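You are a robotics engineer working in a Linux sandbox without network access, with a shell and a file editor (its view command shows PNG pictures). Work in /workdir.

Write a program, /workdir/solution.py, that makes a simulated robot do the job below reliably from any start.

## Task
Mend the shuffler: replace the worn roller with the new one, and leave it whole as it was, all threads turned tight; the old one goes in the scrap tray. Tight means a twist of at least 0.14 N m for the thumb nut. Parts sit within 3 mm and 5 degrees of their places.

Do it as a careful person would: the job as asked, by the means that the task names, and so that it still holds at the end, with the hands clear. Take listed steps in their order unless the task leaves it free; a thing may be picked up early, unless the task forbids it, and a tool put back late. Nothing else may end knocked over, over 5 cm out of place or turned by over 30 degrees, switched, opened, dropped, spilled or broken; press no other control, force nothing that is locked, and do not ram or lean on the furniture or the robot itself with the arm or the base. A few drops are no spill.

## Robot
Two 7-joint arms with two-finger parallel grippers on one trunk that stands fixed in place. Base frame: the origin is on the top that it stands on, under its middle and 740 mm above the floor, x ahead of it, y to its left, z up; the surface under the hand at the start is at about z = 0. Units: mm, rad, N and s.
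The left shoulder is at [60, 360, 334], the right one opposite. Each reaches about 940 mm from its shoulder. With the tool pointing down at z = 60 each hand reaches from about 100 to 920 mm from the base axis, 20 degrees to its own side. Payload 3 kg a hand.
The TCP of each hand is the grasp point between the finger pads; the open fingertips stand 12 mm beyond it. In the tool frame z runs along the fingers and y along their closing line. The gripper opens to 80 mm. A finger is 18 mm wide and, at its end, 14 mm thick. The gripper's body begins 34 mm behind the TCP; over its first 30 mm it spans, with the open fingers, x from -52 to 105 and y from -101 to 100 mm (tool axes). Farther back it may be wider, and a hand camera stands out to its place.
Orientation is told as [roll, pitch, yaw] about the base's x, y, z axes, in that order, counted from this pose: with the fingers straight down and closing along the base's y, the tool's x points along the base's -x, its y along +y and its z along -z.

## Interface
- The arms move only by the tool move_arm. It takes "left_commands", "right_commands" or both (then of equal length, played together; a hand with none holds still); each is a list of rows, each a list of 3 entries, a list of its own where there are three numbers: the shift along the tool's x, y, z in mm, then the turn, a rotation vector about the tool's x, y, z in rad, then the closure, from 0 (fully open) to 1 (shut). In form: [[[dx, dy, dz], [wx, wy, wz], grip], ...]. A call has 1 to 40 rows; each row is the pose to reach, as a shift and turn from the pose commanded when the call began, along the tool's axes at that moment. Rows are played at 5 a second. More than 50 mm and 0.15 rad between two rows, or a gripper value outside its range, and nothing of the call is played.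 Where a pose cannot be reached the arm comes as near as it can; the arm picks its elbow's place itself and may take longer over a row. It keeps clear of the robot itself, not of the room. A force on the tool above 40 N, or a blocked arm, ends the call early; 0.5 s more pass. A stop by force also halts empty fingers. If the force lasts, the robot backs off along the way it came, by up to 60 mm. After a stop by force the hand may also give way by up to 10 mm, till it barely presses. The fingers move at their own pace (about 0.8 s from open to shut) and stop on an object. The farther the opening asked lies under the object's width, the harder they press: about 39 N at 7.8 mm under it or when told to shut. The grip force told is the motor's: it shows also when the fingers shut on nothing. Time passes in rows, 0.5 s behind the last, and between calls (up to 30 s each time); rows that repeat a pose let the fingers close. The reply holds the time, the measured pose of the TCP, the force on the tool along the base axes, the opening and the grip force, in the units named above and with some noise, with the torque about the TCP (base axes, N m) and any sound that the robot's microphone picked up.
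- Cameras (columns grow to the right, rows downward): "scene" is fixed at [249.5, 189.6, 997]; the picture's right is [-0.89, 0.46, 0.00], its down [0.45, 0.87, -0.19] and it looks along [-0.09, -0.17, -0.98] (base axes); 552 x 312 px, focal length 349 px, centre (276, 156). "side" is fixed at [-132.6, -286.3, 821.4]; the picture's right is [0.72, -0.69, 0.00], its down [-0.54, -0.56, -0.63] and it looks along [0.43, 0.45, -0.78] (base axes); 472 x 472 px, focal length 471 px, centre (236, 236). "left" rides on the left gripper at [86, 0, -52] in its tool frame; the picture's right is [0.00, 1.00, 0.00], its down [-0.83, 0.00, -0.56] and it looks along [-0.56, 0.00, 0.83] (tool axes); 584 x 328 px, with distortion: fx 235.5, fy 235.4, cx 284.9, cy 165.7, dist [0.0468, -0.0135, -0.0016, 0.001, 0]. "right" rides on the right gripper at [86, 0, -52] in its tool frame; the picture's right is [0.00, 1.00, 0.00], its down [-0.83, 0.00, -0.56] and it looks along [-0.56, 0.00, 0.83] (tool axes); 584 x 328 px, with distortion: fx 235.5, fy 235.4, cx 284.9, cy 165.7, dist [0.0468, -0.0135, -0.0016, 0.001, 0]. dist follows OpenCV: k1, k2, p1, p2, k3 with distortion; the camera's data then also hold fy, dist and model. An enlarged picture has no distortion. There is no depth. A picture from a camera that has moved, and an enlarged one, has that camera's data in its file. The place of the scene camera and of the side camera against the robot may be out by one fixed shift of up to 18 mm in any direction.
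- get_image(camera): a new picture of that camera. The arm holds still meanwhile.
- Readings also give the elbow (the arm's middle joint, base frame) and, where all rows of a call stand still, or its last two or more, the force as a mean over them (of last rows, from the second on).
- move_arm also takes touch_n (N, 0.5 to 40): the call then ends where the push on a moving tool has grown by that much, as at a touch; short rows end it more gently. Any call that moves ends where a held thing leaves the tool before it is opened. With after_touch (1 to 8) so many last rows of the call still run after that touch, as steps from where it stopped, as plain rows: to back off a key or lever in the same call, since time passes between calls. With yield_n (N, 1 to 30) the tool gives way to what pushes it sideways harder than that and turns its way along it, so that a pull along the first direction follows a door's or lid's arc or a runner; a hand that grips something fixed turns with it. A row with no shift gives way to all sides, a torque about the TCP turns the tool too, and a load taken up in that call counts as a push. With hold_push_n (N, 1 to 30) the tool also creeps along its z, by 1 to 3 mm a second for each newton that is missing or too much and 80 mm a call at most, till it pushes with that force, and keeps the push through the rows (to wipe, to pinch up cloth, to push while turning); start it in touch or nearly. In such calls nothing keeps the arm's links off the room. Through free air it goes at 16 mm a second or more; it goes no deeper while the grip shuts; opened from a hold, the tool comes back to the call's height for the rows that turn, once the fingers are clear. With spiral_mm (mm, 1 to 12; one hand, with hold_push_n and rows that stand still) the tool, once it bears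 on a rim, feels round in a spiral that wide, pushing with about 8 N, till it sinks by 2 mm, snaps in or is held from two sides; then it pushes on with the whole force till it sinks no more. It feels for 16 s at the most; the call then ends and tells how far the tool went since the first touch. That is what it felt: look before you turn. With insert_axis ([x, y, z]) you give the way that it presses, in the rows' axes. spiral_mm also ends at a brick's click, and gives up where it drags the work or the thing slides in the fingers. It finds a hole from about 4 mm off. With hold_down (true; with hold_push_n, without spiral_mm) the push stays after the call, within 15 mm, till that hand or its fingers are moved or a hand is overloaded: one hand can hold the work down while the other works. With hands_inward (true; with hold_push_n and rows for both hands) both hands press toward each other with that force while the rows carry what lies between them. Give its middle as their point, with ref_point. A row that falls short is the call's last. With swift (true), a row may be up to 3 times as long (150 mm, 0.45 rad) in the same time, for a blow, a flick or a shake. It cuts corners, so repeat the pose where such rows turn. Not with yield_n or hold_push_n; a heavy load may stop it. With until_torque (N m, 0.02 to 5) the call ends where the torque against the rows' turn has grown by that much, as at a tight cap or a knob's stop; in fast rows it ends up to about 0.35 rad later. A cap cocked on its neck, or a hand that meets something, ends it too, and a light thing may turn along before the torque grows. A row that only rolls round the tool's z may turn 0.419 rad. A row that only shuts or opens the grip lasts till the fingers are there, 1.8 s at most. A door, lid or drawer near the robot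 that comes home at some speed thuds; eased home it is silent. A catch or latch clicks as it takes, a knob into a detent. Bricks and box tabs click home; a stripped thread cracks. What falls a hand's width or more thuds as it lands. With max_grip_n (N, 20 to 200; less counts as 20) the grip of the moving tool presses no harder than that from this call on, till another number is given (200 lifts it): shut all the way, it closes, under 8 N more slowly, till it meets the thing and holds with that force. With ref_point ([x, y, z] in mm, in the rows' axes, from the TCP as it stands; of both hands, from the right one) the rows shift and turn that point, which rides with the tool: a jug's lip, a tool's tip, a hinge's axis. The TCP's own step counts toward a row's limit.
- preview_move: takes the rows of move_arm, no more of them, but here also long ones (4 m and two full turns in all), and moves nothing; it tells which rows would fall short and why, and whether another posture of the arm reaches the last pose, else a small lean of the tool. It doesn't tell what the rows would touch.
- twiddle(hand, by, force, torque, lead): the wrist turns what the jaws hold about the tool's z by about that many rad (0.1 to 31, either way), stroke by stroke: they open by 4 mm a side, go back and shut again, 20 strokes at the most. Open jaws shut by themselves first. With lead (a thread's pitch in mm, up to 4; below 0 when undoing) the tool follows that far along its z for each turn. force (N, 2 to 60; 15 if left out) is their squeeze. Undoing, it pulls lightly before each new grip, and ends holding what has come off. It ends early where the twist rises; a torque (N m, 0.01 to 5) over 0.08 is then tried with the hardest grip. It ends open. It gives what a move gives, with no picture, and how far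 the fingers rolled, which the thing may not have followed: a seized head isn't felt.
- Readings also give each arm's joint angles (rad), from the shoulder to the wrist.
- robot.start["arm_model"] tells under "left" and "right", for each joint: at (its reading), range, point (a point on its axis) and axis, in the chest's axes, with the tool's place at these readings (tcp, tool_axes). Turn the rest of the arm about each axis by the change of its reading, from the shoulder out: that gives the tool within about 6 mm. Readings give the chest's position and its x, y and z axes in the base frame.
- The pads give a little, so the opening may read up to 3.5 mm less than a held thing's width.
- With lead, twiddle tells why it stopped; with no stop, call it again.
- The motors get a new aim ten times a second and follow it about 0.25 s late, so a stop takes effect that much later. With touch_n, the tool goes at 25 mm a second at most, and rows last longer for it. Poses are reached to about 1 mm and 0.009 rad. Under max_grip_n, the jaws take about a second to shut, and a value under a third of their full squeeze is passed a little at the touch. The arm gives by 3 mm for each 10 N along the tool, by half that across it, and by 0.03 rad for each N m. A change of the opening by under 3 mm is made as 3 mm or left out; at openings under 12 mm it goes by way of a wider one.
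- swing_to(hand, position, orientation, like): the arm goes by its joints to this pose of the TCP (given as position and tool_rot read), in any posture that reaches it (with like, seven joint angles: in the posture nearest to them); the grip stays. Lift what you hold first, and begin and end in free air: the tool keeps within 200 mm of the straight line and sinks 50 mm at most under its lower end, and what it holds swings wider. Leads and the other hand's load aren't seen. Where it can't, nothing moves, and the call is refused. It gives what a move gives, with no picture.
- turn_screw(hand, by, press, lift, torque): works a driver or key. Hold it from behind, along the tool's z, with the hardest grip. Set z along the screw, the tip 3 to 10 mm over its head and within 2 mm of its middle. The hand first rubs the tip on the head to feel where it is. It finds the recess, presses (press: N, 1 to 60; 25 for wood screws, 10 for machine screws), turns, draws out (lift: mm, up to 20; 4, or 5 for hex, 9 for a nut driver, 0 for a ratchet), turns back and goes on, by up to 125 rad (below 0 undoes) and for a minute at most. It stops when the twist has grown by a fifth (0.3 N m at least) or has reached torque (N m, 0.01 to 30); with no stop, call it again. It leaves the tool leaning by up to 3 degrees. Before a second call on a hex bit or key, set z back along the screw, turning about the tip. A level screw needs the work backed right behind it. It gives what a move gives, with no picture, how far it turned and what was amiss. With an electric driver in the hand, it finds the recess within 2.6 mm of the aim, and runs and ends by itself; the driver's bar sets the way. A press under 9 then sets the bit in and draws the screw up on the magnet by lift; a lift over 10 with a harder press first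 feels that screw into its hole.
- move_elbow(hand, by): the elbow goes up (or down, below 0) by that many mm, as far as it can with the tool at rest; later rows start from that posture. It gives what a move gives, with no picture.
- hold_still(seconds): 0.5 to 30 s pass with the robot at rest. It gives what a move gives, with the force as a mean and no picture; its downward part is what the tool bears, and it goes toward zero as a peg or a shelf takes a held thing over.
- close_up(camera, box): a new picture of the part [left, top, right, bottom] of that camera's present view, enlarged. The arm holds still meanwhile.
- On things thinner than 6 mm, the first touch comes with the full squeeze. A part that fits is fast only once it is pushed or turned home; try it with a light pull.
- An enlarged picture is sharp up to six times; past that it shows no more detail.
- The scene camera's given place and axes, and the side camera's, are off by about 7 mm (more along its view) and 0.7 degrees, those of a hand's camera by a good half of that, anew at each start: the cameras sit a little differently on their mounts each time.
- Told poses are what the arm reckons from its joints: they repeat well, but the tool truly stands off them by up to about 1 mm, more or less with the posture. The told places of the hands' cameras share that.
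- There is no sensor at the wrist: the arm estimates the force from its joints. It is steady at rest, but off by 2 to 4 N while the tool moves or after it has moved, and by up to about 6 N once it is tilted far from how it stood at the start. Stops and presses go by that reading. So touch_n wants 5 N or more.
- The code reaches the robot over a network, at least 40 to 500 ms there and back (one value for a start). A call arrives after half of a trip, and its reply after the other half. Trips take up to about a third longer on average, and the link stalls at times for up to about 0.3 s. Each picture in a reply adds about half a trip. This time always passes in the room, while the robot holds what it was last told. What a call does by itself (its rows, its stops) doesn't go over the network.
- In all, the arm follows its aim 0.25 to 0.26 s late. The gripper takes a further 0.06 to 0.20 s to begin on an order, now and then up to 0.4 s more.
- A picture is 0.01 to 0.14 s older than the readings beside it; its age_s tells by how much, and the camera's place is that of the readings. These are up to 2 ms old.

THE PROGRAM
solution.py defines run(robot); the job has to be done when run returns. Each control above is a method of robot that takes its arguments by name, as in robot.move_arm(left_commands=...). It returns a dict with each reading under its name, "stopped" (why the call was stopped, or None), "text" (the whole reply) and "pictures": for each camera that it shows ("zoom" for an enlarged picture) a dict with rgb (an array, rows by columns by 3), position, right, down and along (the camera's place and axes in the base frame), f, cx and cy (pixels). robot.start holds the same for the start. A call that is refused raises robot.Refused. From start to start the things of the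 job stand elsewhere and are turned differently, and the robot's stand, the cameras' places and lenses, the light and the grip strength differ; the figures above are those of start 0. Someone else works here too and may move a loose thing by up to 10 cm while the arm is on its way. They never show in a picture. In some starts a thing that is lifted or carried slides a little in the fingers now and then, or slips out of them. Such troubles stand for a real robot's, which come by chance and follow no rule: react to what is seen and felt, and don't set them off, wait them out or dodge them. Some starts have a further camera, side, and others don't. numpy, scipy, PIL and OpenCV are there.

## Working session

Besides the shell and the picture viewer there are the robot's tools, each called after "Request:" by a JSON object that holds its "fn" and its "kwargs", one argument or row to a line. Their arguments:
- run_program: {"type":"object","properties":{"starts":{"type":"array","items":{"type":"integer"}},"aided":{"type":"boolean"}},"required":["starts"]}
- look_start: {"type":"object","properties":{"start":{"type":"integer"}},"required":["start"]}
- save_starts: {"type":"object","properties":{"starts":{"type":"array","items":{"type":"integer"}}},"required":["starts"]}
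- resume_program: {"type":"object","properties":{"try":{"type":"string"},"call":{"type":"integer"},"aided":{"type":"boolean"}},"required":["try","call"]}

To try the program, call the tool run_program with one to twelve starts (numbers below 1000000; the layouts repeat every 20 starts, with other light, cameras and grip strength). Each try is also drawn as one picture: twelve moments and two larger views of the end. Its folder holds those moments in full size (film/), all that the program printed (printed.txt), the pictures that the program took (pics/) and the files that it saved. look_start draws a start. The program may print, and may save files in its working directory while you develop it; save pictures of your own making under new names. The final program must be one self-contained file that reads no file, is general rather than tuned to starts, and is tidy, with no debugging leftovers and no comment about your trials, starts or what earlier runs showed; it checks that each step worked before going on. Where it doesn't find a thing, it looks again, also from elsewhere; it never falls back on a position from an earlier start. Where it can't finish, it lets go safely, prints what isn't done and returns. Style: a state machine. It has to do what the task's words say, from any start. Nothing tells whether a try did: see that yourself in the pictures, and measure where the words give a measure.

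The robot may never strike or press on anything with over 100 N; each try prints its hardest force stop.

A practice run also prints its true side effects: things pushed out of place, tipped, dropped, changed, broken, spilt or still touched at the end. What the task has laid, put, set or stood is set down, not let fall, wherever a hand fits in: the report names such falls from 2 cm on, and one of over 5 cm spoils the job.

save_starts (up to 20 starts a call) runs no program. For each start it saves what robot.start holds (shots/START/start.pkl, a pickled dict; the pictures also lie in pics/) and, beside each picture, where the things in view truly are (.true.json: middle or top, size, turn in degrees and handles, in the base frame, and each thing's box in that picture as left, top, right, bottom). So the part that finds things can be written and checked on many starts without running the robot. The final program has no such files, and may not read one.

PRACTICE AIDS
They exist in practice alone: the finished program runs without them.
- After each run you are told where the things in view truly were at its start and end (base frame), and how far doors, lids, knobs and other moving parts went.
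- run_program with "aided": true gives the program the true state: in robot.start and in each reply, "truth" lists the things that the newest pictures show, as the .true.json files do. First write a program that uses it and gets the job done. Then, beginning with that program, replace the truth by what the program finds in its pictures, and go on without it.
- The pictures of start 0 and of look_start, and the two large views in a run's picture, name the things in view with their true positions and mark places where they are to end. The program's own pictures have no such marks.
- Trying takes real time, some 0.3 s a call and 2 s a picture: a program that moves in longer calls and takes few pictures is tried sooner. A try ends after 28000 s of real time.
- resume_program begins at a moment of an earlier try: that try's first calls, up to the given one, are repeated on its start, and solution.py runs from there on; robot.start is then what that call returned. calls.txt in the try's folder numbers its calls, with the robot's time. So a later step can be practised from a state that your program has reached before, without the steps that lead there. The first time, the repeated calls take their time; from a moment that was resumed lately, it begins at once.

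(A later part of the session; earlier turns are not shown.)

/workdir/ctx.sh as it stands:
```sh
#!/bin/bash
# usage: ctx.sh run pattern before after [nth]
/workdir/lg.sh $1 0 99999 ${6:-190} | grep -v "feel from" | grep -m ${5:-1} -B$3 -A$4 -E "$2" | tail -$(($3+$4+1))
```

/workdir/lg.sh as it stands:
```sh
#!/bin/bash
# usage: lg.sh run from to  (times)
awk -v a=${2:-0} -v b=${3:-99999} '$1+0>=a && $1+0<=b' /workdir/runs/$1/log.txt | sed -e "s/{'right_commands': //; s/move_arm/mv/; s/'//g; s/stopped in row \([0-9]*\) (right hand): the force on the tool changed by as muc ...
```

```bash
cd /workdir; ./ctx.sh 019_start38 'fell short' 10 34 1 200; echo === 35; ./ctx.sh 019_start35 'fingers met' 8 1 1 200; echo === 24;  ./ctx.sh 019_start24 'not where it was' 16 16 1 200 | sed -E 's/truth.*(thumb nut [^;]*;? ?(thumb nut [^;]*)?).*/truth \1/'
```

```text
 789.6 #387 mv 18} -> [215.6, 405.3, 55.5] [-0.005, 0.449, -0.496] F [-0.5, -0.4, -0.5] w 37.7 0.1 el [255, -99, 336] 
 790.9 fit080 new roller confirm pics 1 share 0.91 [ 193.2 417.5 18.3 -0. -0. -118.6] d [ 0.36 0.07 -0.7 -0. -0. -0.17] 0.0s
 790.9 fit081 new roller confirm pics 3 share 0.92 [ 193.3 417.7 18.7 0. -0. -118.4] d [-0.24 0.02 -0.32 0.03 0. 0.13] 0.1s
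 792.2 #390 mv 1} -> [211.7, 408.7, 43.6] [0.007, 0.449, -0.492] F [-0.9, -1.1, -0.5] w 37.7 0.0 el [248, -93, 337] 
 794.0 #391 mv 5, touch_n: 7.0} -> [201.9, 412.1, 23.8] [-0.005, 0.449, -0.498] F [-1.5, -1.6, 0.8] w 37.7 0.1 el [232, -81, 333] 
 794.0 feel end err [-1.1 -0.38 -1.18 -0.01 -0. -0. ]
 794.0 grip [ 0. 11. 6.3 0. 25.8 90. ] 38 [0. 0. 0.]
 795.7 #392 mv 2} -> [202.2, 412.1, 23.9] [-0.005, 0.449, -0.498] F [-1.6, -1.7, 1.0] w 20.9 36.6 el [232, -81, 333] 
 798.1 #393 mv 6, touch_n: 9.0} -> [202.8, 411.8, 46.8] [-0.005, 0.449, -0.498] F [-1.4, -1.0, -1.4] w 20.9 36.9 el [246, -92, 330] 
 799.0 #394 mv 3} -> [202.6, 411.8, 46.5] [-0.005, 0.449, -0.498] F [-1.4, -1.1, -1.3] w 20.9 37.0 el [246, -92, 330] 
 799.0 !! fit_roller Retry(the arm stopped on its way: the arm fell short)
 799.0 == RECOVER
 800.0 #395 mv 2} -> [202.6, 411.8, 46.5] [-0.005, 0.449, -0.498] F [-1.4, -1.1, -1.3] w 20.9 37.0 el [246, -92, 330] 
 801.2 truth new roller [194, 417, 42] -119/9; roller rest [194, 417, 11] -119/0
 801.2 fit082 shuffler confirm pics 1 share 0.00 [ 328. 207. 0. 0. 0. -118.1] d [0. 0. 0. 0. 0. 0.] 0.0s
 801.2 fit083 shuffler confirm pics 1 share 0.00 [ 328. 207. 0. 0. 0. -118.1] d [0. 0. 0. 0. 0. 0.] 0.0s
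 801.2 fit084 shuffler confirm pics 1 share 0.00 [ 328. 207. 0. 0. 0. -118.1] d [0. 0. 0. 0. 0. 0.] 0.0s
 802.7 #398 move_elbow {hand: right, by: 300} -> [202.6, 411.8, 46.5] [-0.005, 0.449, -0.498] F [-1.4, -1.1, -1.3] w 20.9 37.2 el [246, -92, 330] 
 802.7 preview row 1 (row 1: the arm would meet the other arm; short by 15.0 mm and 0.0 rad; another posture of the arm reaches the last pose)
 802.7 preview row 1, 2 (row 1: the arm would meet the other arm; short by 15.0 mm and 0.0 rad; another posture of the arm reaches the last pose)
   (143 previews)
 802.7 == FIT_ROLLER
 851.8 #542 move_elbow {hand: right, by: 300} -> [202.6, 411.8, 46.5] [-0.005, 0.449, -0.498] F [-1.4, -1.1, -1.4] w 20.9 37.3 el [246, -92, 330] 
 851.8 preview row 1 (row 1: the arm would meet the other arm; short by 15.0 mm and 0.0 rad; another posture of the arm reaches the last pose)
 851.8 preview row 1, 2 (row 1: the arm would meet the other arm; short by 15.0 mm and 0.0 rad; another posture of the arm reaches the last pose)
   (143 previews)
 851.8 !! fit_roller NoWay(there is no clear way there)
 851.8 == RECOVER
 901.2 #686 mv 2} -> [202.6, 411.8, 46.5] [-0.005, 0.449, -0.498] F [-1.1, -1.0, -1.3] w 20.9 36.8 el [246, -92, 330] 
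 902.4 truth new roller [194, 417, 42] -118/9
 902.4 fit085 shuffler confirm pics 1 share 0.00 [ 328. 207. 0. 0. 0. -118.1] d [0. 0. 0. 0. 0. 0.] 0.0s
 902.4 fit086 shuffler confirm pics 1 share 0.00 [ 328. 207. 0. 0. 0. -118.1] d [0. 0. 0. 0. 0. 0.] 0.0s
 902.4 fit087 shuffler confirm pics 1 share 0.00 [ 328. 207. 0. 0. 0. -118.1] d [0. 0. 0. 0. 0. 0.] 0.0s
 903.9 #689 move_elbow {hand: right, by: 300} -> [202.6, 411.8, 46.5] [-0.005, 0.449, -0.498] F [-1.2, -0.9, -1.4] w 20.9 36.6 el [246, -92, 330] 
 903.9 preview row 1 (row 1: the arm would meet the other arm; short by 15.0 mm and 0.0 rad; another posture of the arm reaches the last pose)
 903.9 preview row 1, 2 (row 1: the arm would meet the other arm; short by 15.0 mm and 0.0 rad; another posture of the arm reaches the last pose)
   (143 previews)
 903.9 == FIT_ROLLER
 952.6 #833 move_elbow {hand: right, by: 300} -> [202.6, 411.8, 46.5] [-0.005, 0.449, -0.498] F [-1.0, -1.0, -1.3] w 20.9 37.2 el [246, -92, 330] 
 952.6 preview row 1 (row 1: the arm would meet the other arm; short by 15.0 mm and 0.0 rad; another posture of the arm reaches the last pose)
 952.6 preview row 1, 2 (row 1: the arm would meet the other arm; short by 15.0 mm and 0.0 rad; another posture of the arm reaches the last pose)
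   (143 previews)
 952.6 !! fit_roller NoWay(there is no clear way there)
 952.6 == RECOVER
 1001.0 #977 mv 2} -> [202.6, 411.8, 46.5] [-0.005, 0.449, -0.498] F [-1.3, -0.8, -1.4] w 20.9 37.3 el [246, -92, 330] 
=== 35
 748.9 #250 mv 31} -> [193.0, 280.5, 57.7] [-0.307, 0.0, 3.119] F [-2.1, -0.4, -2.2] w 38.6 0.1 el [127, -109, 532] 
 750.4 #251 mv 2} -> [193.0, 280.5, 57.7] [-0.307, 0.0, 3.119] F [-2.0, -0.4, -2.1] w 34.6 0.1 el [127, -109, 532] 
 751.7 fit130 new roller confirm pics 1 share 0.86 [193.1 293.5 18.2 -0. -0. 88.3] d [-0.47 -0.68 -0.75 -0.01 -0. -0.19] 0.0s
 751.7 fit131 new roller confirm pics 3 share 0.94 [192.4 293.9 17.6 0. -0. 88.4] d [ 0.36 0.7 -1.36 0.01 -0. 0.13] 0.0s
 753.3 #254 mv 1} -> [191.8, 286.1, 42.7] [-0.312, 0.002, 3.112] F [0.0, -0.6, -0.8] w 34.6 0.0 el [127, -99, 520] 
 754.9 #255 mv 4, touch_n: 7.0} -> [192.6, 289.8, 28.6] [-0.312, 0.002, 3.112] F [-0.2, -0.6, -1.7] w 34.6 0.0 el [129, -93, 509] 
 754.9 feel end err [ 0.23 -1.92 4.29 -0. 0. -0. ]
 756.3 #256 mv 3} -> [191.9, 276.0, 71.5] [-0.314, 0.002, 3.112] F [-1.1, -2.8, -1.9] w 34.6 0.1 el [125, -118, 543] 
 756.3 !! reach_round Retry(the fingers met something at the new roller)
 756.3 !! fit_roller Retry(the fingers met something at the new roller)
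=== 24
 869.5 == REACH_ROUND thumb nut
 873.7 #399 mv 14} -> [437.4, 4.2, 105.5] [-0.005, -0.002, -0.396] F [-0.2, 0.1, -0.6] w 25.1 0.1 el [165, -211, 606] 
 874.9 fit169 thumb nut confirm pics 1 share 0.82 [398.9 21. -0.6 0. -0. -93.4] d [-0.04 0.07 -0.58 0.01 -0.01 0. ] 0.0s
 874.9 fit170 thumb nut confirm pics 1 share 0.82 [398.9 21. -0.6 0. -0. -93.4] d [-0.04 0.07 -0.57 0.01 -0.01 0. ] 0.0s
 874.9 fit171 thumb nut confirm pics 1 share 0.81 [398.9 21. -0.6 0. -0. -93.4] d [-0.04 0.06 -0.57 0.01 -0.01 0. ] 0.1s
 879.2 #403 mv 15} -> [414.9, 61.5, 105.0] [0.002, 0.002, 1.175] F [-0.1, -1.4, -0.8] w 25.1 0.0 el [185, -214, 597] 
 880.3 fit172 thumb nut confirm pics 1 share 0.75 [399.1 21.2 -0.4 0. 0. -93.4] d [-0.17 0.19 -0.41 0. 0.01 0. ] 0.0s
 880.3 fit173 thumb nut confirm pics 1 share 0.75 [399.1 21.2 -0.4 0. 0. -93.4] d [-0.17 0.19 -0.41 0. 0.01 0. ] 0.0s
 880.3 fit174 thumb nut confirm pics 1 share 0.75 [399.1 21.2 -0.4 0. 0. -93.4] d [-0.17 0.19 -0.39 0. 0.01 -0. ] 0.1s
 880.3 fit175 thumb nut confirm pics 2 share 0.79 [399. 21.1 -0.4 0. 0. -93.4] d [ 0.1 -0.11 -0.41 0.01 0.02 0. ] 0.0s
 882.1 #406 mv 2} -> [414.9, 61.6, 105.1] [0.002, 0.002, 1.175] F [0.0, -1.3, -0.8] w 38.0 0.1 el [185, -214, 597] 
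 885.5 #408 mv 13} -> [399.6, 20.9, 57.8] [0.001, 0.0, 2.035] F [-1.0, -0.4, -2.1] w 38.0 0.1 el [207, -221, 589] 
 886.7 truth thumb nut [448, -13, 10] 73/74
 886.7 fit176 thumb nut confirm pics 1 share 0.00 [399. 21.1 0. 0. 0. -93.4] d [0. 0. 0. 0. 0. 0.] 0.0s
 886.7 fit177 thumb nut confirm pics 1 share 0.00 [399. 21.1 0. 0. 0. -93.4] d [0. 0. 0. 0. 0. 0.] 0.0s
 886.7 fit178 thumb nut confirm pics 1 share 0.00 [399. 21.1 0. 0. 0. -93.4] d [0. 0. 0. 0. 0. 0.] 0.0s
 886.7 !! reach_round Retry(the thumb nut is not where it was)
 886.7 !! screw Retry(the thumb nut is not where it was)
 886.7 == RECOVER
 888.1 #411 mv 2} -> [399.1, 20.7, 88.3] [-0.002, 0.0, 2.035] F [-0.3, 0.1, -1.8] w 38.0 0.0 el [193, -235, 604] 
 889.1 #412 mv 2} -> [399.2, 20.7, 88.3] [-0.002, 0.0, 2.035] F [-0.3, 0.0, -1.8] w 41.0 0.1 el [193, -235, 604] 
 890.3 fit179 shuffler confirm pics 1 share 0.67 [ 314.4 180.9 0. 0. -0. -113. ] d [ 2.51 2.21 0. 0. -0. -0.32] 0.0s
 890.3 fit180 shuffler confirm pics 1 share 0.71 [ 314.5 180.7 0. 0. -0. -113.2] d [ 2.65 2.43 0.01 0. -0. -0.47] 0.1s
 890.3 fit181 shuffler confirm pics 1 share 0.15 [ 263.4 57. -0. -0. 0. -112.2] d [136.44 3.01 -0.02 -0. 0. 0.48] 0.2s
 890.3 == SCREW
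 893.9 #416 mv 10} -> [298.9, 203.3, 210.5] [-0.002, 0.0, 2.035] F [-0.3, -1.5, -1.5] w 41.0 0.1 el [153, -203, 605] 
 895.1 fit182 shuffler confirm pics 1 share 0.71 [ 313.5 183.1 0.5 -0.1 -0. -113. ] d [-1.79 -1.86 0.48 -0.05 -0.05 0.24] 0.1s
 895.1 fit183 shuffler confirm pics 1 share 0.81 [ 313.6 183.5 0.3 -0.1 0. -112.6] d [-2.25 -1.98 0.34 -0.05 0.02 0.59] 0.2s
 895.1 fit184 shuffler confirm pics 1 share 0.81 [ 313.6 183.5 0.3 -0.1 0. -112.6] d [-2.24 -1.98 0.34 -0.05 0.02 0.59] 0.2s
 900.0 #420 mv 15} -> [288.5, 173.5, 210.2] [0.0, -0.005, -2.674] F [-0.2, -1.3, -1.3] w 41.0 0.0 el [159, -231, 616] 
 901.2 fit185 shuffler confirm pics 1 share 0.79 [ 313.7 183.4 0.3 -0. -0. -112.7] d [ 0.12 0.1 0.34 -0.04 -0.03 -0.07] 0.1s
 901.2 fit186 shuffler confirm pics 1 share 0.79 [ 313.7 183.4 0.3 -0. -0. -112.7] d [ 0.11 0.1 0.34 -0.05 -0.03 -0.08] 0.2s
 901.2 fit187 shuffler confirm pics 1 share 0.79 [ 313.6 183.4 0.3 -0. -0. -112.7] d [ 0.12 0.1 0.34 -0.05 -0.03 -0.08] 0.3s
```

```bash
cd /workdir; ls; wc -l src/*.py dev.py; cat src/a_model.py src/b_vision.py
```

```text
base.py
ctx.sh
dev.py
ed.py
ex1.py
ex10.py
ex2.py
ex3.py
ex4.py
ex5.py
ex6.py
ex7.py
ex8.py
ex9.py
final.py
ims.py
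lg.sh
mk.sh
mont.py
old
ortho.py
pics
runs
shots
solution.py
src
start0
t1.py
t10.py
t11.py
t12.py
t13.py
t2.py
t3.py
t4.py
t5.py
t6.py
t7.py
t8.py
t9.py
tab.py
tl.py
tl2.py
v
  265 src/a_model.py
  277 src/b_vision.py
  129 src/c_arm.py
  372 src/d_world.py
  207 src/e_hands.py
  380 src/f_job.py
  147 dev.py
 1777 total
"""Mend the card shuffler: swap its worn roller for the new one.

The right arm does the work. Every part is found by colour and then measured by fitting the
edges of a simple solid model to pictures of the hand camera. Units: mm, rad, N.
"""
import collections
import contextlib
import copy
import enum
import itertools

import cv2
import numpy as np
from scipy.ndimage import maximum_filter1d
from scipy.spatial.transform import Rotation

X, Y, Z = np.eye(3)


# ---------------------------------------------------------------- poses (4 x 4 matrices)

def pose(place=(0, 0, 0), turn=(0, 0, 0)):
    T = np.eye(4)
    T[:3, :3] = Rotation.from_rotvec(np.array(turn, float)).as_matrix()
    T[:3, 3] = place
    return T


def upright(x, y, z=0.0, yaw=0.0):
    return pose((x, y, z), yaw * Z)


def inverse(T):
    inv = np.eye(4)
    inv[:3, :3] = T[:3, :3].T
    inv[:3, 3] = -T[:3, :3].T @ T[:3, 3]
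    return inv


def apply(T, points):
    return np.asarray(points, float) @ T[:3, :3].T + T[:3, 3]


def shifted(T, by):
    return pose(by) @ T


def twist_of(T):
    return np.r_[T[:3, 3], Rotation.from_matrix(T[:3, :3]).as_rotvec()]


def yaw_of(T):
    return np.arctan2(T[1, 0], T[0, 0])


def levelled(T, axis):
    """The pose turned round this axis of its own until its x is level."""
    return T @ pose(turn=-np.arctan(T[2, 0] / (T[2, :3] @ np.cross(axis, X) + 1e-9)) * axis)


def wrap(angle):
    return (angle + np.pi) % (2 * np.pi) - np.pi


def length(v):
    return np.linalg.norm(v, axis=-1)


def unit(v):
    return v / np.maximum(length(v), 1e-9)[..., None]


# ---------------------------------------------------------------- solids

class Box:
    """A box along its part's axes, or along those of a frame within the part."""

    def __init__(self, colour, x, y, z, frame=np.eye(4), fillet=0.0):
        span = np.sort(np.array([x, y, z], float))
        self.colour, self.fillet = colour, fillet
        self.half = (span[:, 1] - span[:, 0]) / 2
        self.frame = frame @ pose(span.mean(axis=1))

    def slab(self, eye, rays, axis):
        along = np.where(np.abs(rays[:, axis]) < 1e-9, 1e-9, rays[:, axis])
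        middle, half = -eye[axis] / along, self.half[axis] / np.abs(along)
        return middle - half, middle + half

    def hit(self, eye, rays):
        near, far = zip(*(self.slab(eye, rays, axis) for axis in range(3)))
        near, far = np.max(near, axis=0), np.min(far, axis=0)
        return np.where((near <= far) & (near > 0), near, np.inf)

    def distance(self, points):
        out = np.abs(points) - self.half
        return length(np.maximum(out, 0)) + np.minimum(out.max(axis=-1), 0)

    def inset(self, normals):
        """How far the rounded edges fall short of sharp ones in these directions."""
        return self.fillet * (np.abs(normals).sum(axis=1) - 1)

    def lines(self, eye):
        for axis, sign in itertools.product(range(3), itertools.product((-1, 1), repeat=2)):
            corner = self.half * np.insert(sign, axis, 0)
            yield corner, np.eye(3)[axis], self.half[axis]

    def outline(self, eye, step):
        """Points on the edges, and the edges' directions there."""
        points, tangents = [], []
        for middle, along, half in self.lines(eye):
            count = int(2 * half / step) + 1
            points.append(middle + np.outer((np.arange(count) + 0.5) / count * 2 - 1, along * half))
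            tangents.append(np.tile(along, (count, 1)))
        return np.vstack(points), np.vstack(tangents)


class Cylinder(Box):
    """A cylinder along z, or along the z of a frame within the part."""

    def __init__(self, colour, radius, z, frame=np.eye(4), fillet=0.0):
        super().__init__(colour, (-radius, radius), (-radius, radius), z, frame, fillet)
        self.radius = radius

    def hit(self, eye, rays):
        square = np.maximum((rays[:, :2] ** 2).sum(axis=1), 1e-12)
        middle = -(rays[:, :2] @ eye[:2]) / square
        inside = middle ** 2 - (eye[:2] @ eye[:2] - self.radius ** 2) / square
        half = np.sqrt(np.maximum(inside, 0))
        near, far = self.slab(eye, rays, 2)
        near, far = np.maximum(near, middle - half), np.minimum(far, middle + half)
        return np.where((inside > 0) & (near <= far) & (near > 0), near, np.inf)

    def distance(self, points):
        out = np.stack([length(points[..., :2]) - self.radius, np.abs(points[..., 2]) - self.half[2]], -1)
        return length(np.maximum(out, 0)) + np.minimum(out.max(axis=-1), 0)

    def inset(self, normals):
        return self.fillet * (length(normals[:, :2]) + np.abs(normals[:, 2]) - 1)

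    def lines(self, eye):
        spread = np.arccos(self.radius / max(length(eye[:2]), self.radius))
        for angle in np.arctan2(eye[1], eye[0]) + np.array([-spread, spread]):
            yield self.radius * np.array([np.cos(angle), np.sin(angle), 0]), Z, self.half[2]

    def outline(self, eye, step):
        points, tangents = super().outline(eye, step)
        angles = np.linspace(0, 2 * np.pi, max(8, int(2 * np.pi * self.radius / step)), endpoint=False)
        ring = np.c_[np.cos(angles), np.sin(angles), 0 * angles]
        rims = [self.radius * ring + end * self.half[2] * Z for end in (-1, 1)]
        return np.vstack([points] + rims), np.vstack([tangents] + 2 * [np.cross(Z, ring)])


def cast(parts, eye, rays):
    """For rays from the eye: the depth of the first hit among (solids, pose) parts, and the solid hit."""
    depth, hits = np.full(len(rays), np.inf), np.full(len(rays), None)
    for solids, T in parts:
        for solid in solids:
            inv = inverse(T @ solid.frame)
            reach = solid.hit(apply(inv, eye), rays @ inv[:3, :3].T)
            hits[reach < depth] = solid
            depth = np.minimum(depth, reach)
    return depth, hits


def colours_of(hits):
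    return np.array([solid.colour if solid else "table" for solid in hits])


def placed(solids, T, colour=None):
    """Copies of the solids at this pose, in another colour if one is given."""
    copies = [copy.copy(solid) for solid in solids]
    for solid in copies:
        solid.frame, solid.colour = T @ solid.frame, colour or solid.colour
    return copies


def edge_points(solids, step):
    return np.vstack([apply(solid.frame, solid.outline(1e3 * X, step)[0]) for solid in solids])


def top_view(solids, step, border=0.0):
    """A grid of the points that show from above, with their colours."""
    corners = edge_points(solids, 10)
    low, high = corners.min(axis=0) - border, corners.max(axis=0) + border
    axes = [(low[k] + high[k]) / 2 + step * np.arange(-n, n + 1)
            for k, n in enumerate(((high - low)[:2] / step / 2).astype(int))]
    grid = np.array([(x, y, 0.0) for x in axes[0] for y in axes[1]])
    eye = (low + high) / 2 + 1e5 * Z
    depth, hits = cast([(solids, np.eye(4))], eye, grid - eye)
    return eye + (grid - eye) * np.minimum(depth, 1)[:, None], colours_of(hits)


def gap(solids, points):
    """The least distance of the points from the solids."""
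    return min(solid.distance(apply(inverse(solid.frame), points)).min(initial=1e3) for solid in solids)


# ---------------------------------------------------------------- the parts

SIDES = (-1, 1)
STUD_Y, STUD_TOP, SEAT_Z, PLATE = 58.0, 90.5, 75.0, 4.0
SLOT_X, SLOT_Z, REST_Z = 24.5, 68.6, 19.0
ROLLER_RADIUS, AXLE_HALF = 11.0, 34.0
NUT_HEAD, NUT_HEIGHT = 18.1, 23.8
WALL_X, WALL_TOP = -53.1, 29.4
TRAY_FLOOR = 4.0
ALONG_Y = pose(turn=np.pi / 2 * X)

# The shuffler's origin is on the table, midway between the studs; its x points to the card bin.
# Solids of the colour "plain" hide what is behind them and are kept clear of, but are not measured.
SHUFFLER = [
    Box("black", (-62.7, 66.7), (-67.6, 67.6), (0, 55), fillet=4.3),
    Box("steel", (-53.1, 54.9), (-22.05, 22.05), (54, 55.1)),
    Box("plain", (66.7, 157), (-68, 68), (0, 15.5)),
    Box("green", (66.7, 148.7), (-59.9, 59.9), (15.5, 16.5)),
    Box("plain", (148.7, 155), (-66, 66), (15, 62)),
    Box("plain", (66.7, 148.7), (59.9, 66), (15, 62)),
] + [Cylinder("black", 7.2, (55, SEAT_Z), pose(side * STUD_Y * Y), 0.7) for side in SIDES] + [
    Box("plain", (slot * SLOT_X - 8, slot * SLOT_X + 8), (side * 24, side * 37), (55, 75))
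    for slot in SIDES for side in SIDES]

STUD = [Cylinder("steel", 3.05, (SEAT_Z - STUD_TOP, 0), fillet=1.0)]

FEEDER = [Box("red", x, (-22.7, 22.7), (0, PLATE), fillet=0.4) for x in ((-58.9, -36.3), (-13.5, 13.5), (36.3, 61))] + [
    Box("red", (WALL_X - 5.8, WALL_X + 5.8), (-29.8, 29.8), (2, WALL_TOP), fillet=1.8),
] + [solid for side in SIDES for solid in (
    Box("red", (-58.9, 61), (side * 22.7, side * 41), (0, PLATE), fillet=0.4),
    Box("red", (-11.95, 11.95), (side * 41, side * 67.7), (0, PLATE), fillet=0.4),
    Box("red", (-51, 61), (side * 33, side * 36.9), (2, 11.4), fillet=0.7))]

NUT = [Cylinder("brass", 11.7, (12.4, NUT_HEIGHT), fillet=0.4), Cylinder("brass", 7.3, (0, 12.4))]
# On the feeder a nut's flanks mirror the red plate, so only its top is measured there.
SEATED_NUT = [Cylinder("brass", 11.55, (NUT_HEIGHT - 0.5, NUT_HEIGHT - 0.3)),
              Cylinder("plain", 11.4, (12.4, NUT_HEIGHT - 0.5)), Cylinder("plain", 7.3, (0, 12.4))]

ROLLER = [Cylinder("orange", ROLLER_RADIUS, (-19.85, 19.85), ALONG_Y, 0.5),
          Cylinder("plain", 7, (-22, 22), ALONG_Y), Cylinder("plain", 3, (-AXLE_HALF, AXLE_HALF), ALONG_Y)]
WORN_ROLLER = placed(ROLLER[:1], np.eye(4), "drab") + placed(ROLLER[1:], np.eye(4), "steel")
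ANY_ROLLER = placed(ROLLER, np.eye(4), "plain")

REST = [Box("plain", (-25, 25), (-40, 40), (0, 4))] + [
    Box("plain", (side * 4, side * 11.5), (end * 24.5, end * 32.3), (4, 21)) for side in SIDES for end in SIDES]

TRAY = [Box("blue", (-61, 61), (-46, 46), (0, TRAY_FLOOR))] + [solid for side in SIDES for solid in (
    Box("blue", (-61, 61), (side * 46, side * 48.5), (0, 24.5)),
    Box("blue", (side * 61, side * 63.5), (-46, 46), (0, 24.5)))]

LEAFLET = [Box("cream", (-210, 210), (0, 3), (0, 305), pose(-96 * Y, -0.52 * X)),
           Box("plain", (-205, 205), (-60, 96), (0, 50))]

# The left arm's base and the foot of the camera mast; the robot itself has the last word on them.
STAND = [Cylinder("plain", 77, (0, 400), pose((60, 360, 0))), Box("plain", (-60, 62), (-30, 30), (0, 95))]

HAND = [Box("plain", (-28, 28), (-102, 102), (-100, -34)),
        Box("plain", (-54, 0), (-40, 40), (-100, -42)),
        Box("plain", (28, 108), (-20, 20), (-100, -36)),
        Cylinder("plain", 50, (-170, -100)),
        Cylinder("plain", 70, (-270, -170))]


def fingers(width):
    """The two fingers at this opening, in the tool frame."""
    return [solid for side in SIDES for solid in (
        Box("plain", (-9, 9), (side * width / 2, side * (width / 2 + 14)), (-8, 11.5)),
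        Box("plain", (-11, 11), (side * (width / 2 + 4), side * (width / 2 + 26)), (-34, -8)))]


# ---------------------------------------------------------------- pictures

# hue (degrees): middle, full half-width, outer half-width; saturation: none below, full from
TINTS = {"red": (358, 10, 18, 0.22, 0.42), "orange": (27, 7, 12, 0.58, 0.72), "brass": (44, 8, 14, 0.28, 0.45),
         "blue": (215, 20, 35, 0.25, 0.45), "green": (140, 25, 45, 0.22, 0.42),
         "cream": (45, 20, 35, 0.06, 0.11), "drab": (30, 18, 35, 0.06, 0.11)}
# saturation: full up to, none from
PALE = {"cream": (0.28, 0.36), "drab": (0.34, 0.45)}
VIVID = set(TINTS) - set(PALE)


def ramp(value, low, high):
    return np.clip((value - low) / (high - low), 0, 1)


class Picture:
    """An undistorted picture with its camera. The mount corrects the camera's told pose; the screens are the
    parts that stand before it, as (solids, pose)."""

    def __init__(self, raw, gains, mount=np.eye(4), screens=()):
        self.screens = list(screens)
        self.told = np.eye(4)
        axes = np.array([raw["right"], raw["down"], raw["along"]], float).T
        self.told[:3, :3] = Rotation.from_matrix(axes).as_matrix()
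        self.told[:3, 3] = raw["position"]
        self.camera = self.told @ mount
        self.f, self.centre = raw["f"], np.array([raw["cx"], raw["cy"]]) - 0.5
        self.rgb = cv2.GaussianBlur((raw["rgb"] * gains / 255).astype(np.float32), (0, 0), 0.8)
        self.size = np.array(self.rgb.shape[1::-1])
        self.hsv = cv2.cvtColor(self.rgb, cv2.COLOR_RGB2HSV)
        self.tints = {}

    @property
    def eye(self):
        return self.camera[:3, 3]

    def tint(self, colour):
        """How much each pixel has this colour, from 0 to 1."""
        if colour not in self.tints:
            hue, saturation, value = np.moveaxis(self.hsv, 2, 0)
            middle, full, outer, low, high = TINTS[colour]
            share = ramp(np.abs((hue - middle + 180) % 360 - 180), outer, full) * ramp(saturation, low, high)
            if colour in PALE:
                share *= 1 - ramp(saturation, *PALE[colour])
            self.tints[colour] = (share * ramp(value, 0.04, 0.08)).astype(np.float32)
        return self.tints[colour]

    def project(self, points):
        seen = apply(inverse(self.camera), points)
        depth = np.maximum(seen[..., 2], 1e-3)
        return self.centre + self.f * seen[..., :2] / depth[..., None], depth

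    def sights(self, pixels):
        """Rays in the camera's axes, of depth 1."""
        return np.c_[(pixels - self.centre) / self.f, np.ones(len(pixels))]

    def rays(self, pixels):
        return self.sights(pixels) @ self.camera[:3, :3].T

    def planes(self, pixels, normals):
        """Normals (camera axes) of the planes through the camera and edges with these pixel normals."""
        return unit(np.c_[normals, -(self.sights(pixels)[:, :2] * normals).sum(axis=1)])

    def on_level(self, pixels, z):
        rays = self.rays(pixels)
        return self.eye + rays * ((z - self.eye[2]) / np.minimum(rays[:, 2], -1e-3))[:, None]

    def shows(self, pixels, margin=0):
        return np.all((pixels >= margin) & (pixels <= self.size - 1 - margin), axis=-1)


def white_balance(picture):
    """Gains that make the grey table neutral."""
    spots = np.array([(x, y, 0) for x in range(130, 420, 6) for y in range(-300, 400, 6)])
    pixels = picture.project(spots)[0]
    rgb = sample(picture.rgb, pixels[picture.shows(pixels)][None])[0] + 1e-3
    shares = rgb / rgb.mean(axis=1, keepdims=True)
    grey = np.median(shares, axis=0)
    for band in (0.1, 0.05, 0.03):
        near = np.abs(shares - grey).max(axis=1) < band
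        if near.any():
            grey = np.median(shares[near], axis=0)
    return 1 / grey


def sample(image, pixels):
    pixels = pixels.astype(np.float32)
    return cv2.remap(image, pixels[..., 0], pixels[..., 1], cv2.INTER_LINEAR, borderMode=cv2.BORDER_REPLICATE)


# ---------------------------------------------------------------- measuring a part by its edges

SIDE_PX = 3.0
# The backgrounds against which the colours that have no tint stand out.
CONTRASTS = {"black": ("table", "green"), "steel": ("black", "drab", "red", "green", "blue")}


def expected_edges(picture, solids, T, others, step):
    """Where the part should show a change of colour: points, outward normals (pixels) and both colours."""
    points, tangents, owners = [], [], []
    for solid in solids:
        if solid.colour != "plain":
            frame = T @ solid.frame
            on, along = solid.outline(apply(inverse(frame), picture.eye), step)
            points.append(apply(frame, on))
            tangents.append(along @ frame[:3, :3].T)
            owners += [solid] * len(on)
    points, tangents, owners = np.vstack(points), np.vstack(tangents), np.array(owners)
    pixels, depth = picture.project(points)
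    run = picture.project(points + 0.1 * tangents)[0] - pixels
    keep = picture.shows(pixels, 2 * SIDE_PX) & (depth > 20) & (length(run) * depth / picture.f > 0.03)
    points, pixels, depth, owners = points[keep], pixels[keep], depth[keep], owners[keep]
    normals = unit(run[keep] @ np.array([[0, 1], [-1, 0]]))
    offsets = np.array([-1.5 * SIDE_PX, -0.3, 0.3, 1.5 * SIDE_PX])
    rays = picture.rays((pixels + offsets[:, None, None] * normals).reshape(-1, 2))
    reach, hits = cast([(solids, T), *others, *picture.screens], picture.eye, rays)
    reach, colours, hits = reach.reshape(4, -1), colours_of(hits).reshape(4, -1), hits.reshape(4, -1)
    flip = hits[2] == owners
    reach, colours, hits = (np.where(flip, rows[::-1], rows) for rows in (reach, colours, hits))
    normals[flip] *= -1
    keep = ((hits[1] == owners) & (colours[0] == colours[1]) & (colours[2] != colours[1])
            & (colours[3] != colours[1]) & (reach[2] > depth - 1.5))
    keep &= np.array([inner in TINTS or (outer == further and outer in CONTRASTS.get(inner, ()))
                      for _, inner, outer, further in colours.T], bool)
    points, normals, owners = points[keep], normals[keep], owners[keep]
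    outward = picture.planes(pixels[keep], normals) @ picture.camera[:3, :3].T
    for solid in solids:
        own = owners == solid
        points[own] -= outward[own] * solid.inset(outward[own] @ (T @ solid.frame)[:3, :3])[:, None]
    return points, normals, colours[1][keep], colours[2][keep]


def edge_marks(picture, solids, T, others, reach, step):
    """Seek each expected edge within reach (mm). A mark is a point of the part, the normal of the plane
    through the camera and the edge found (camera axes), and a weight that is 0 where none was found."""
    points, normals, inner, outer = expected_edges(picture, solids, T, others, step)
    if not len(points):
        return np.zeros((0, 3)), np.zeros((0, 3)), np.zeros(0)
    pixels, depth = picture.project(points)
    span = np.maximum(reach * picture.f / depth, 2.0)
    side = int(2 * SIDE_PX)
    offsets = np.arange(-int(2 * span.max()) - side, int(2 * span.max()) + side + 1) / 2
    probes = pixels[:, None] + offsets[None, :, None] * normals[:, None]
    rgb = sample(picture.rgb, probes)
    light = rgb.mean(axis=2) + 0.04
    change = length(np.gradient(rgb, axis=1))
    likeness = np.zeros((len(points), len(offsets) - 2 * side))
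    for colour, beyond in set(zip(inner, outer)):
        rows = (inner == colour) & (outer == beyond)
        if beyond in VIVID and (colour not in TINTS or colour == "drab"):
            level = -sample(picture.tint(beyond), probes[rows])
        elif colour in TINTS:
            level = sample(picture.tint(colour), probes[rows])
        else:
            level = np.log(light[rows]) * (2.5 if colour == "steel" else -2.5)
        likeness[rows] = np.clip(level[:, :-2 * side] - level[:, 2 * side:], 0, 1)
    offsets, change = offsets[side:-side], change[:, side:-side]
    peaks = (change >= np.roll(change, 1, axis=1)) & (change >= np.roll(change, -1, axis=1))
    score = peaks * likeness * np.sqrt(change) * (1 - 0.4 * np.abs(offsets) / span[:, None])
    score[np.abs(offsets) > span[:, None]] = 0
    best = score[:, 1:-1].argmax(axis=1) + 1
    rows = np.arange(len(best))
    before, at, after = (change[rows, best + k] for k in (-1, 0, 1))
    fine = np.clip(0.25 * (before - after) / np.minimum(before - 2 * at + after, -1e-9), -0.25, 0.25)
    planes = picture.planes(pixels + (offsets[best] + fine)[:, None] * normals, normals)
    weights = (score[rows, best] > 0) * ramp(likeness[rows, best], 0.2, 0.6)
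    return apply(inverse(T), points), planes, weights


FLAT = np.array([20, 20, 0.5, 0.002, 0.002, 0.5])
LOOSE = np.array([5, 5, 5, 0.12, 0.12, 0.12])
MOUNT_SPREAD = np.array([3.5, 3.5, 5.5, 0.005, 0.005, 0.005])
# How far edges are sought in the rounds of a fit: first near, then ever farther afield.
WIDENING = ((2, 1, 1), (6, 4, 2, 1, 1), (15, 10, 6, 4, 2, 1, 1))


def fit(pictures, solids, guess, spread, others, reaches, mount=None):
    """Refine a part's pose; spread tells how far it may stray along and about each of its axes.
    With a mount given, the camera's mount is refined too. Gives the pose, the share of the expected
    edges that were found in place, and the mount."""
    T, share = guess, 0.0
    step = np.clip(sum(solid.half.sum() for solid in solids) / 150, 1.0, 2.5)
    firmness = 1 / np.r_[spread, MOUNT_SPREAD if mount is not None else np.full(6, 1e-6)] ** 2
    for reach in reaches:
        marks = [edge_marks(picture, solids, T, others, reach, step) for picture in pictures]
        weights = np.concatenate([mark[2] for mark in marks])
        if weights.sum() < 10:
            return T, 0.0, mount
        for _ in range(4):
            misses, slopes = [], []
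            for picture, (points, planes, _) in zip(pictures, marks):
                view = inverse(picture.camera) @ T
                seen, normals = apply(view, points), planes @ view[:3, :3]
                misses.append((seen * planes).sum(axis=1))
                slopes.append(np.c_[normals, np.cross(points, normals), -planes, -np.cross(seen, planes)])
            misses, slopes = np.concatenate(misses), np.vstack(slopes)
            trust = weights / (1 + (misses / (0.3 * reach)) ** 2) ** 2
            trust *= min(1, 60 * len(pictures) / trust.sum()) / 0.3 ** 2
            strayed = np.r_[twist_of(inverse(guess) @ T), np.zeros(6) if mount is None else twist_of(mount)]
            move = -np.linalg.solve(slopes.T @ (slopes * trust[:, None]) + np.diag(firmness),
                                    slopes.T @ (trust * misses) + firmness * strayed)
            T = T @ pose(move[:3], move[3:6])
            if mount is not None:
                mount = mount @ pose(move[6:9], move[9:])
                for picture in pictures:
                    picture.camera = picture.told @ mount
        share = np.mean((weights > 0.3) & (np.abs(misses) < 0.7 * reach))
    return T, share, mount


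def best(trials, enough=np.inf):
    """The best of some (pose, score) trials, or the first that is good enough. Near ties go to the earlier."""
    winner = (None, -1.0)
    for trial in trials:
        if trial[1] > winner[1] + 0.02:
            winner = trial
        if winner[1] >= enough:
            break
    return winner


# ---------------------------------------------------------------- finding a part by its colours

def on_table(points):
    return (points[:, 0] > 40) & (points[:, 0] < 760) & (np.abs(points[:, 1]) < 580)


def search(pictures, solids, key, others=(), level=0.0, yaws=np.arange(24) * np.pi / 12):
    """The flat pose at which the part's colours best match the pictures, and the match from 0 to 1.
    The key colour tells where to try; pixels that show one of the other parts are passed over."""
    size = np.ptp(edge_points(solids, 10), axis=0)[:2].max()
    points, colours = top_view(placed(solids, pose(level * Z)), size / 18, 0.15 * size)
    tints = [colour for colour in TINTS if np.sum(colours == colour) >= 4]
    tinted, rim = points[np.isin(colours, tints)], ~np.isin(colours, tints)
    points[rim, 2] = tinted[length(points[rim, None, :2] - tinted[:, :2]).argmin(axis=1), 2]
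    anchor = points[colours == key].mean(axis=0)
    cell = 0.15 * np.ptp(points[colours == key], axis=0)[:2].min()

    seeds = []
    for picture in pictures:
        pixels = np.argwhere(picture.tint(key)[::2, ::2] > 0.5)[:, ::-1] * 2.0
        pixels = pixels[::len(pixels) // 5000 + 1]
        pixels = pixels[np.isinf(cast([*others, *picture.screens], picture.eye, picture.rays(pixels))[0])]
        seeds.append(picture.on_level(pixels, anchor[2]))
    seeds = np.vstack(seeds)
    cells = np.unique(np.round(seeds[on_table(seeds), :2] / cell), axis=0) * cell
    if not len(cells):
        return None, 0.0

    def match(trials):
        cos, sin = np.cos(trials[:, 2:]), np.sin(trials[:, 2:])
        dx, dy = (points - anchor)[:, :2].T
        world = np.stack([trials[:, :1] + cos * dx - sin * dy, trials[:, 1:2] + sin * dx + cos * dy,
                          points[:, 2] + 0 * cos], axis=-1)
        views = [(picture, picture.project(world)[0]) for picture in pictures]
        shown, total = sum(picture.shows(seen) for picture, seen in views), 0
        for colour in tints:
            tint = sum(sample(picture.tint(colour), seen) * picture.shows(seen) for picture, seen in views)
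            own = colours == colour
            total += tint[:, own].sum(axis=1) / np.maximum(shown[:, own].sum(axis=1), 0.7 * own.sum())
            total -= tint[:, ~own].sum(axis=1) / np.maximum(shown[:, ~own].sum(axis=1), 1)
        return total / len(tints)

    cells = cells[::len(cells) // 1000 + 1]
    trials = [np.c_[cells, np.full(len(cells), yaw)] for yaw in yaws]
    scores, trials = np.concatenate([match(batch) for batch in trials]), np.vstack(trials)
    moves = np.array(list(itertools.product((0, -1, 1), repeat=3))) * (cell, cell, np.pi / 16)
    peaks = []
    for trial in trials[np.argsort(-scores)[:12]]:
        for scale in (1, 1, 0.5, 0.5, 0.25, 0.25, 0.12, 0.06):
            scores = match(trial + scale * moves)
            trial = trial + scale * moves[scores.argmax()]
        peaks.append((scores.max(), *trial))
    score, x, y, yaw = max(peaks)
    return upright(x, y, level, yaw) @ pose((-anchor[0], -anchor[1], 0)), score
```

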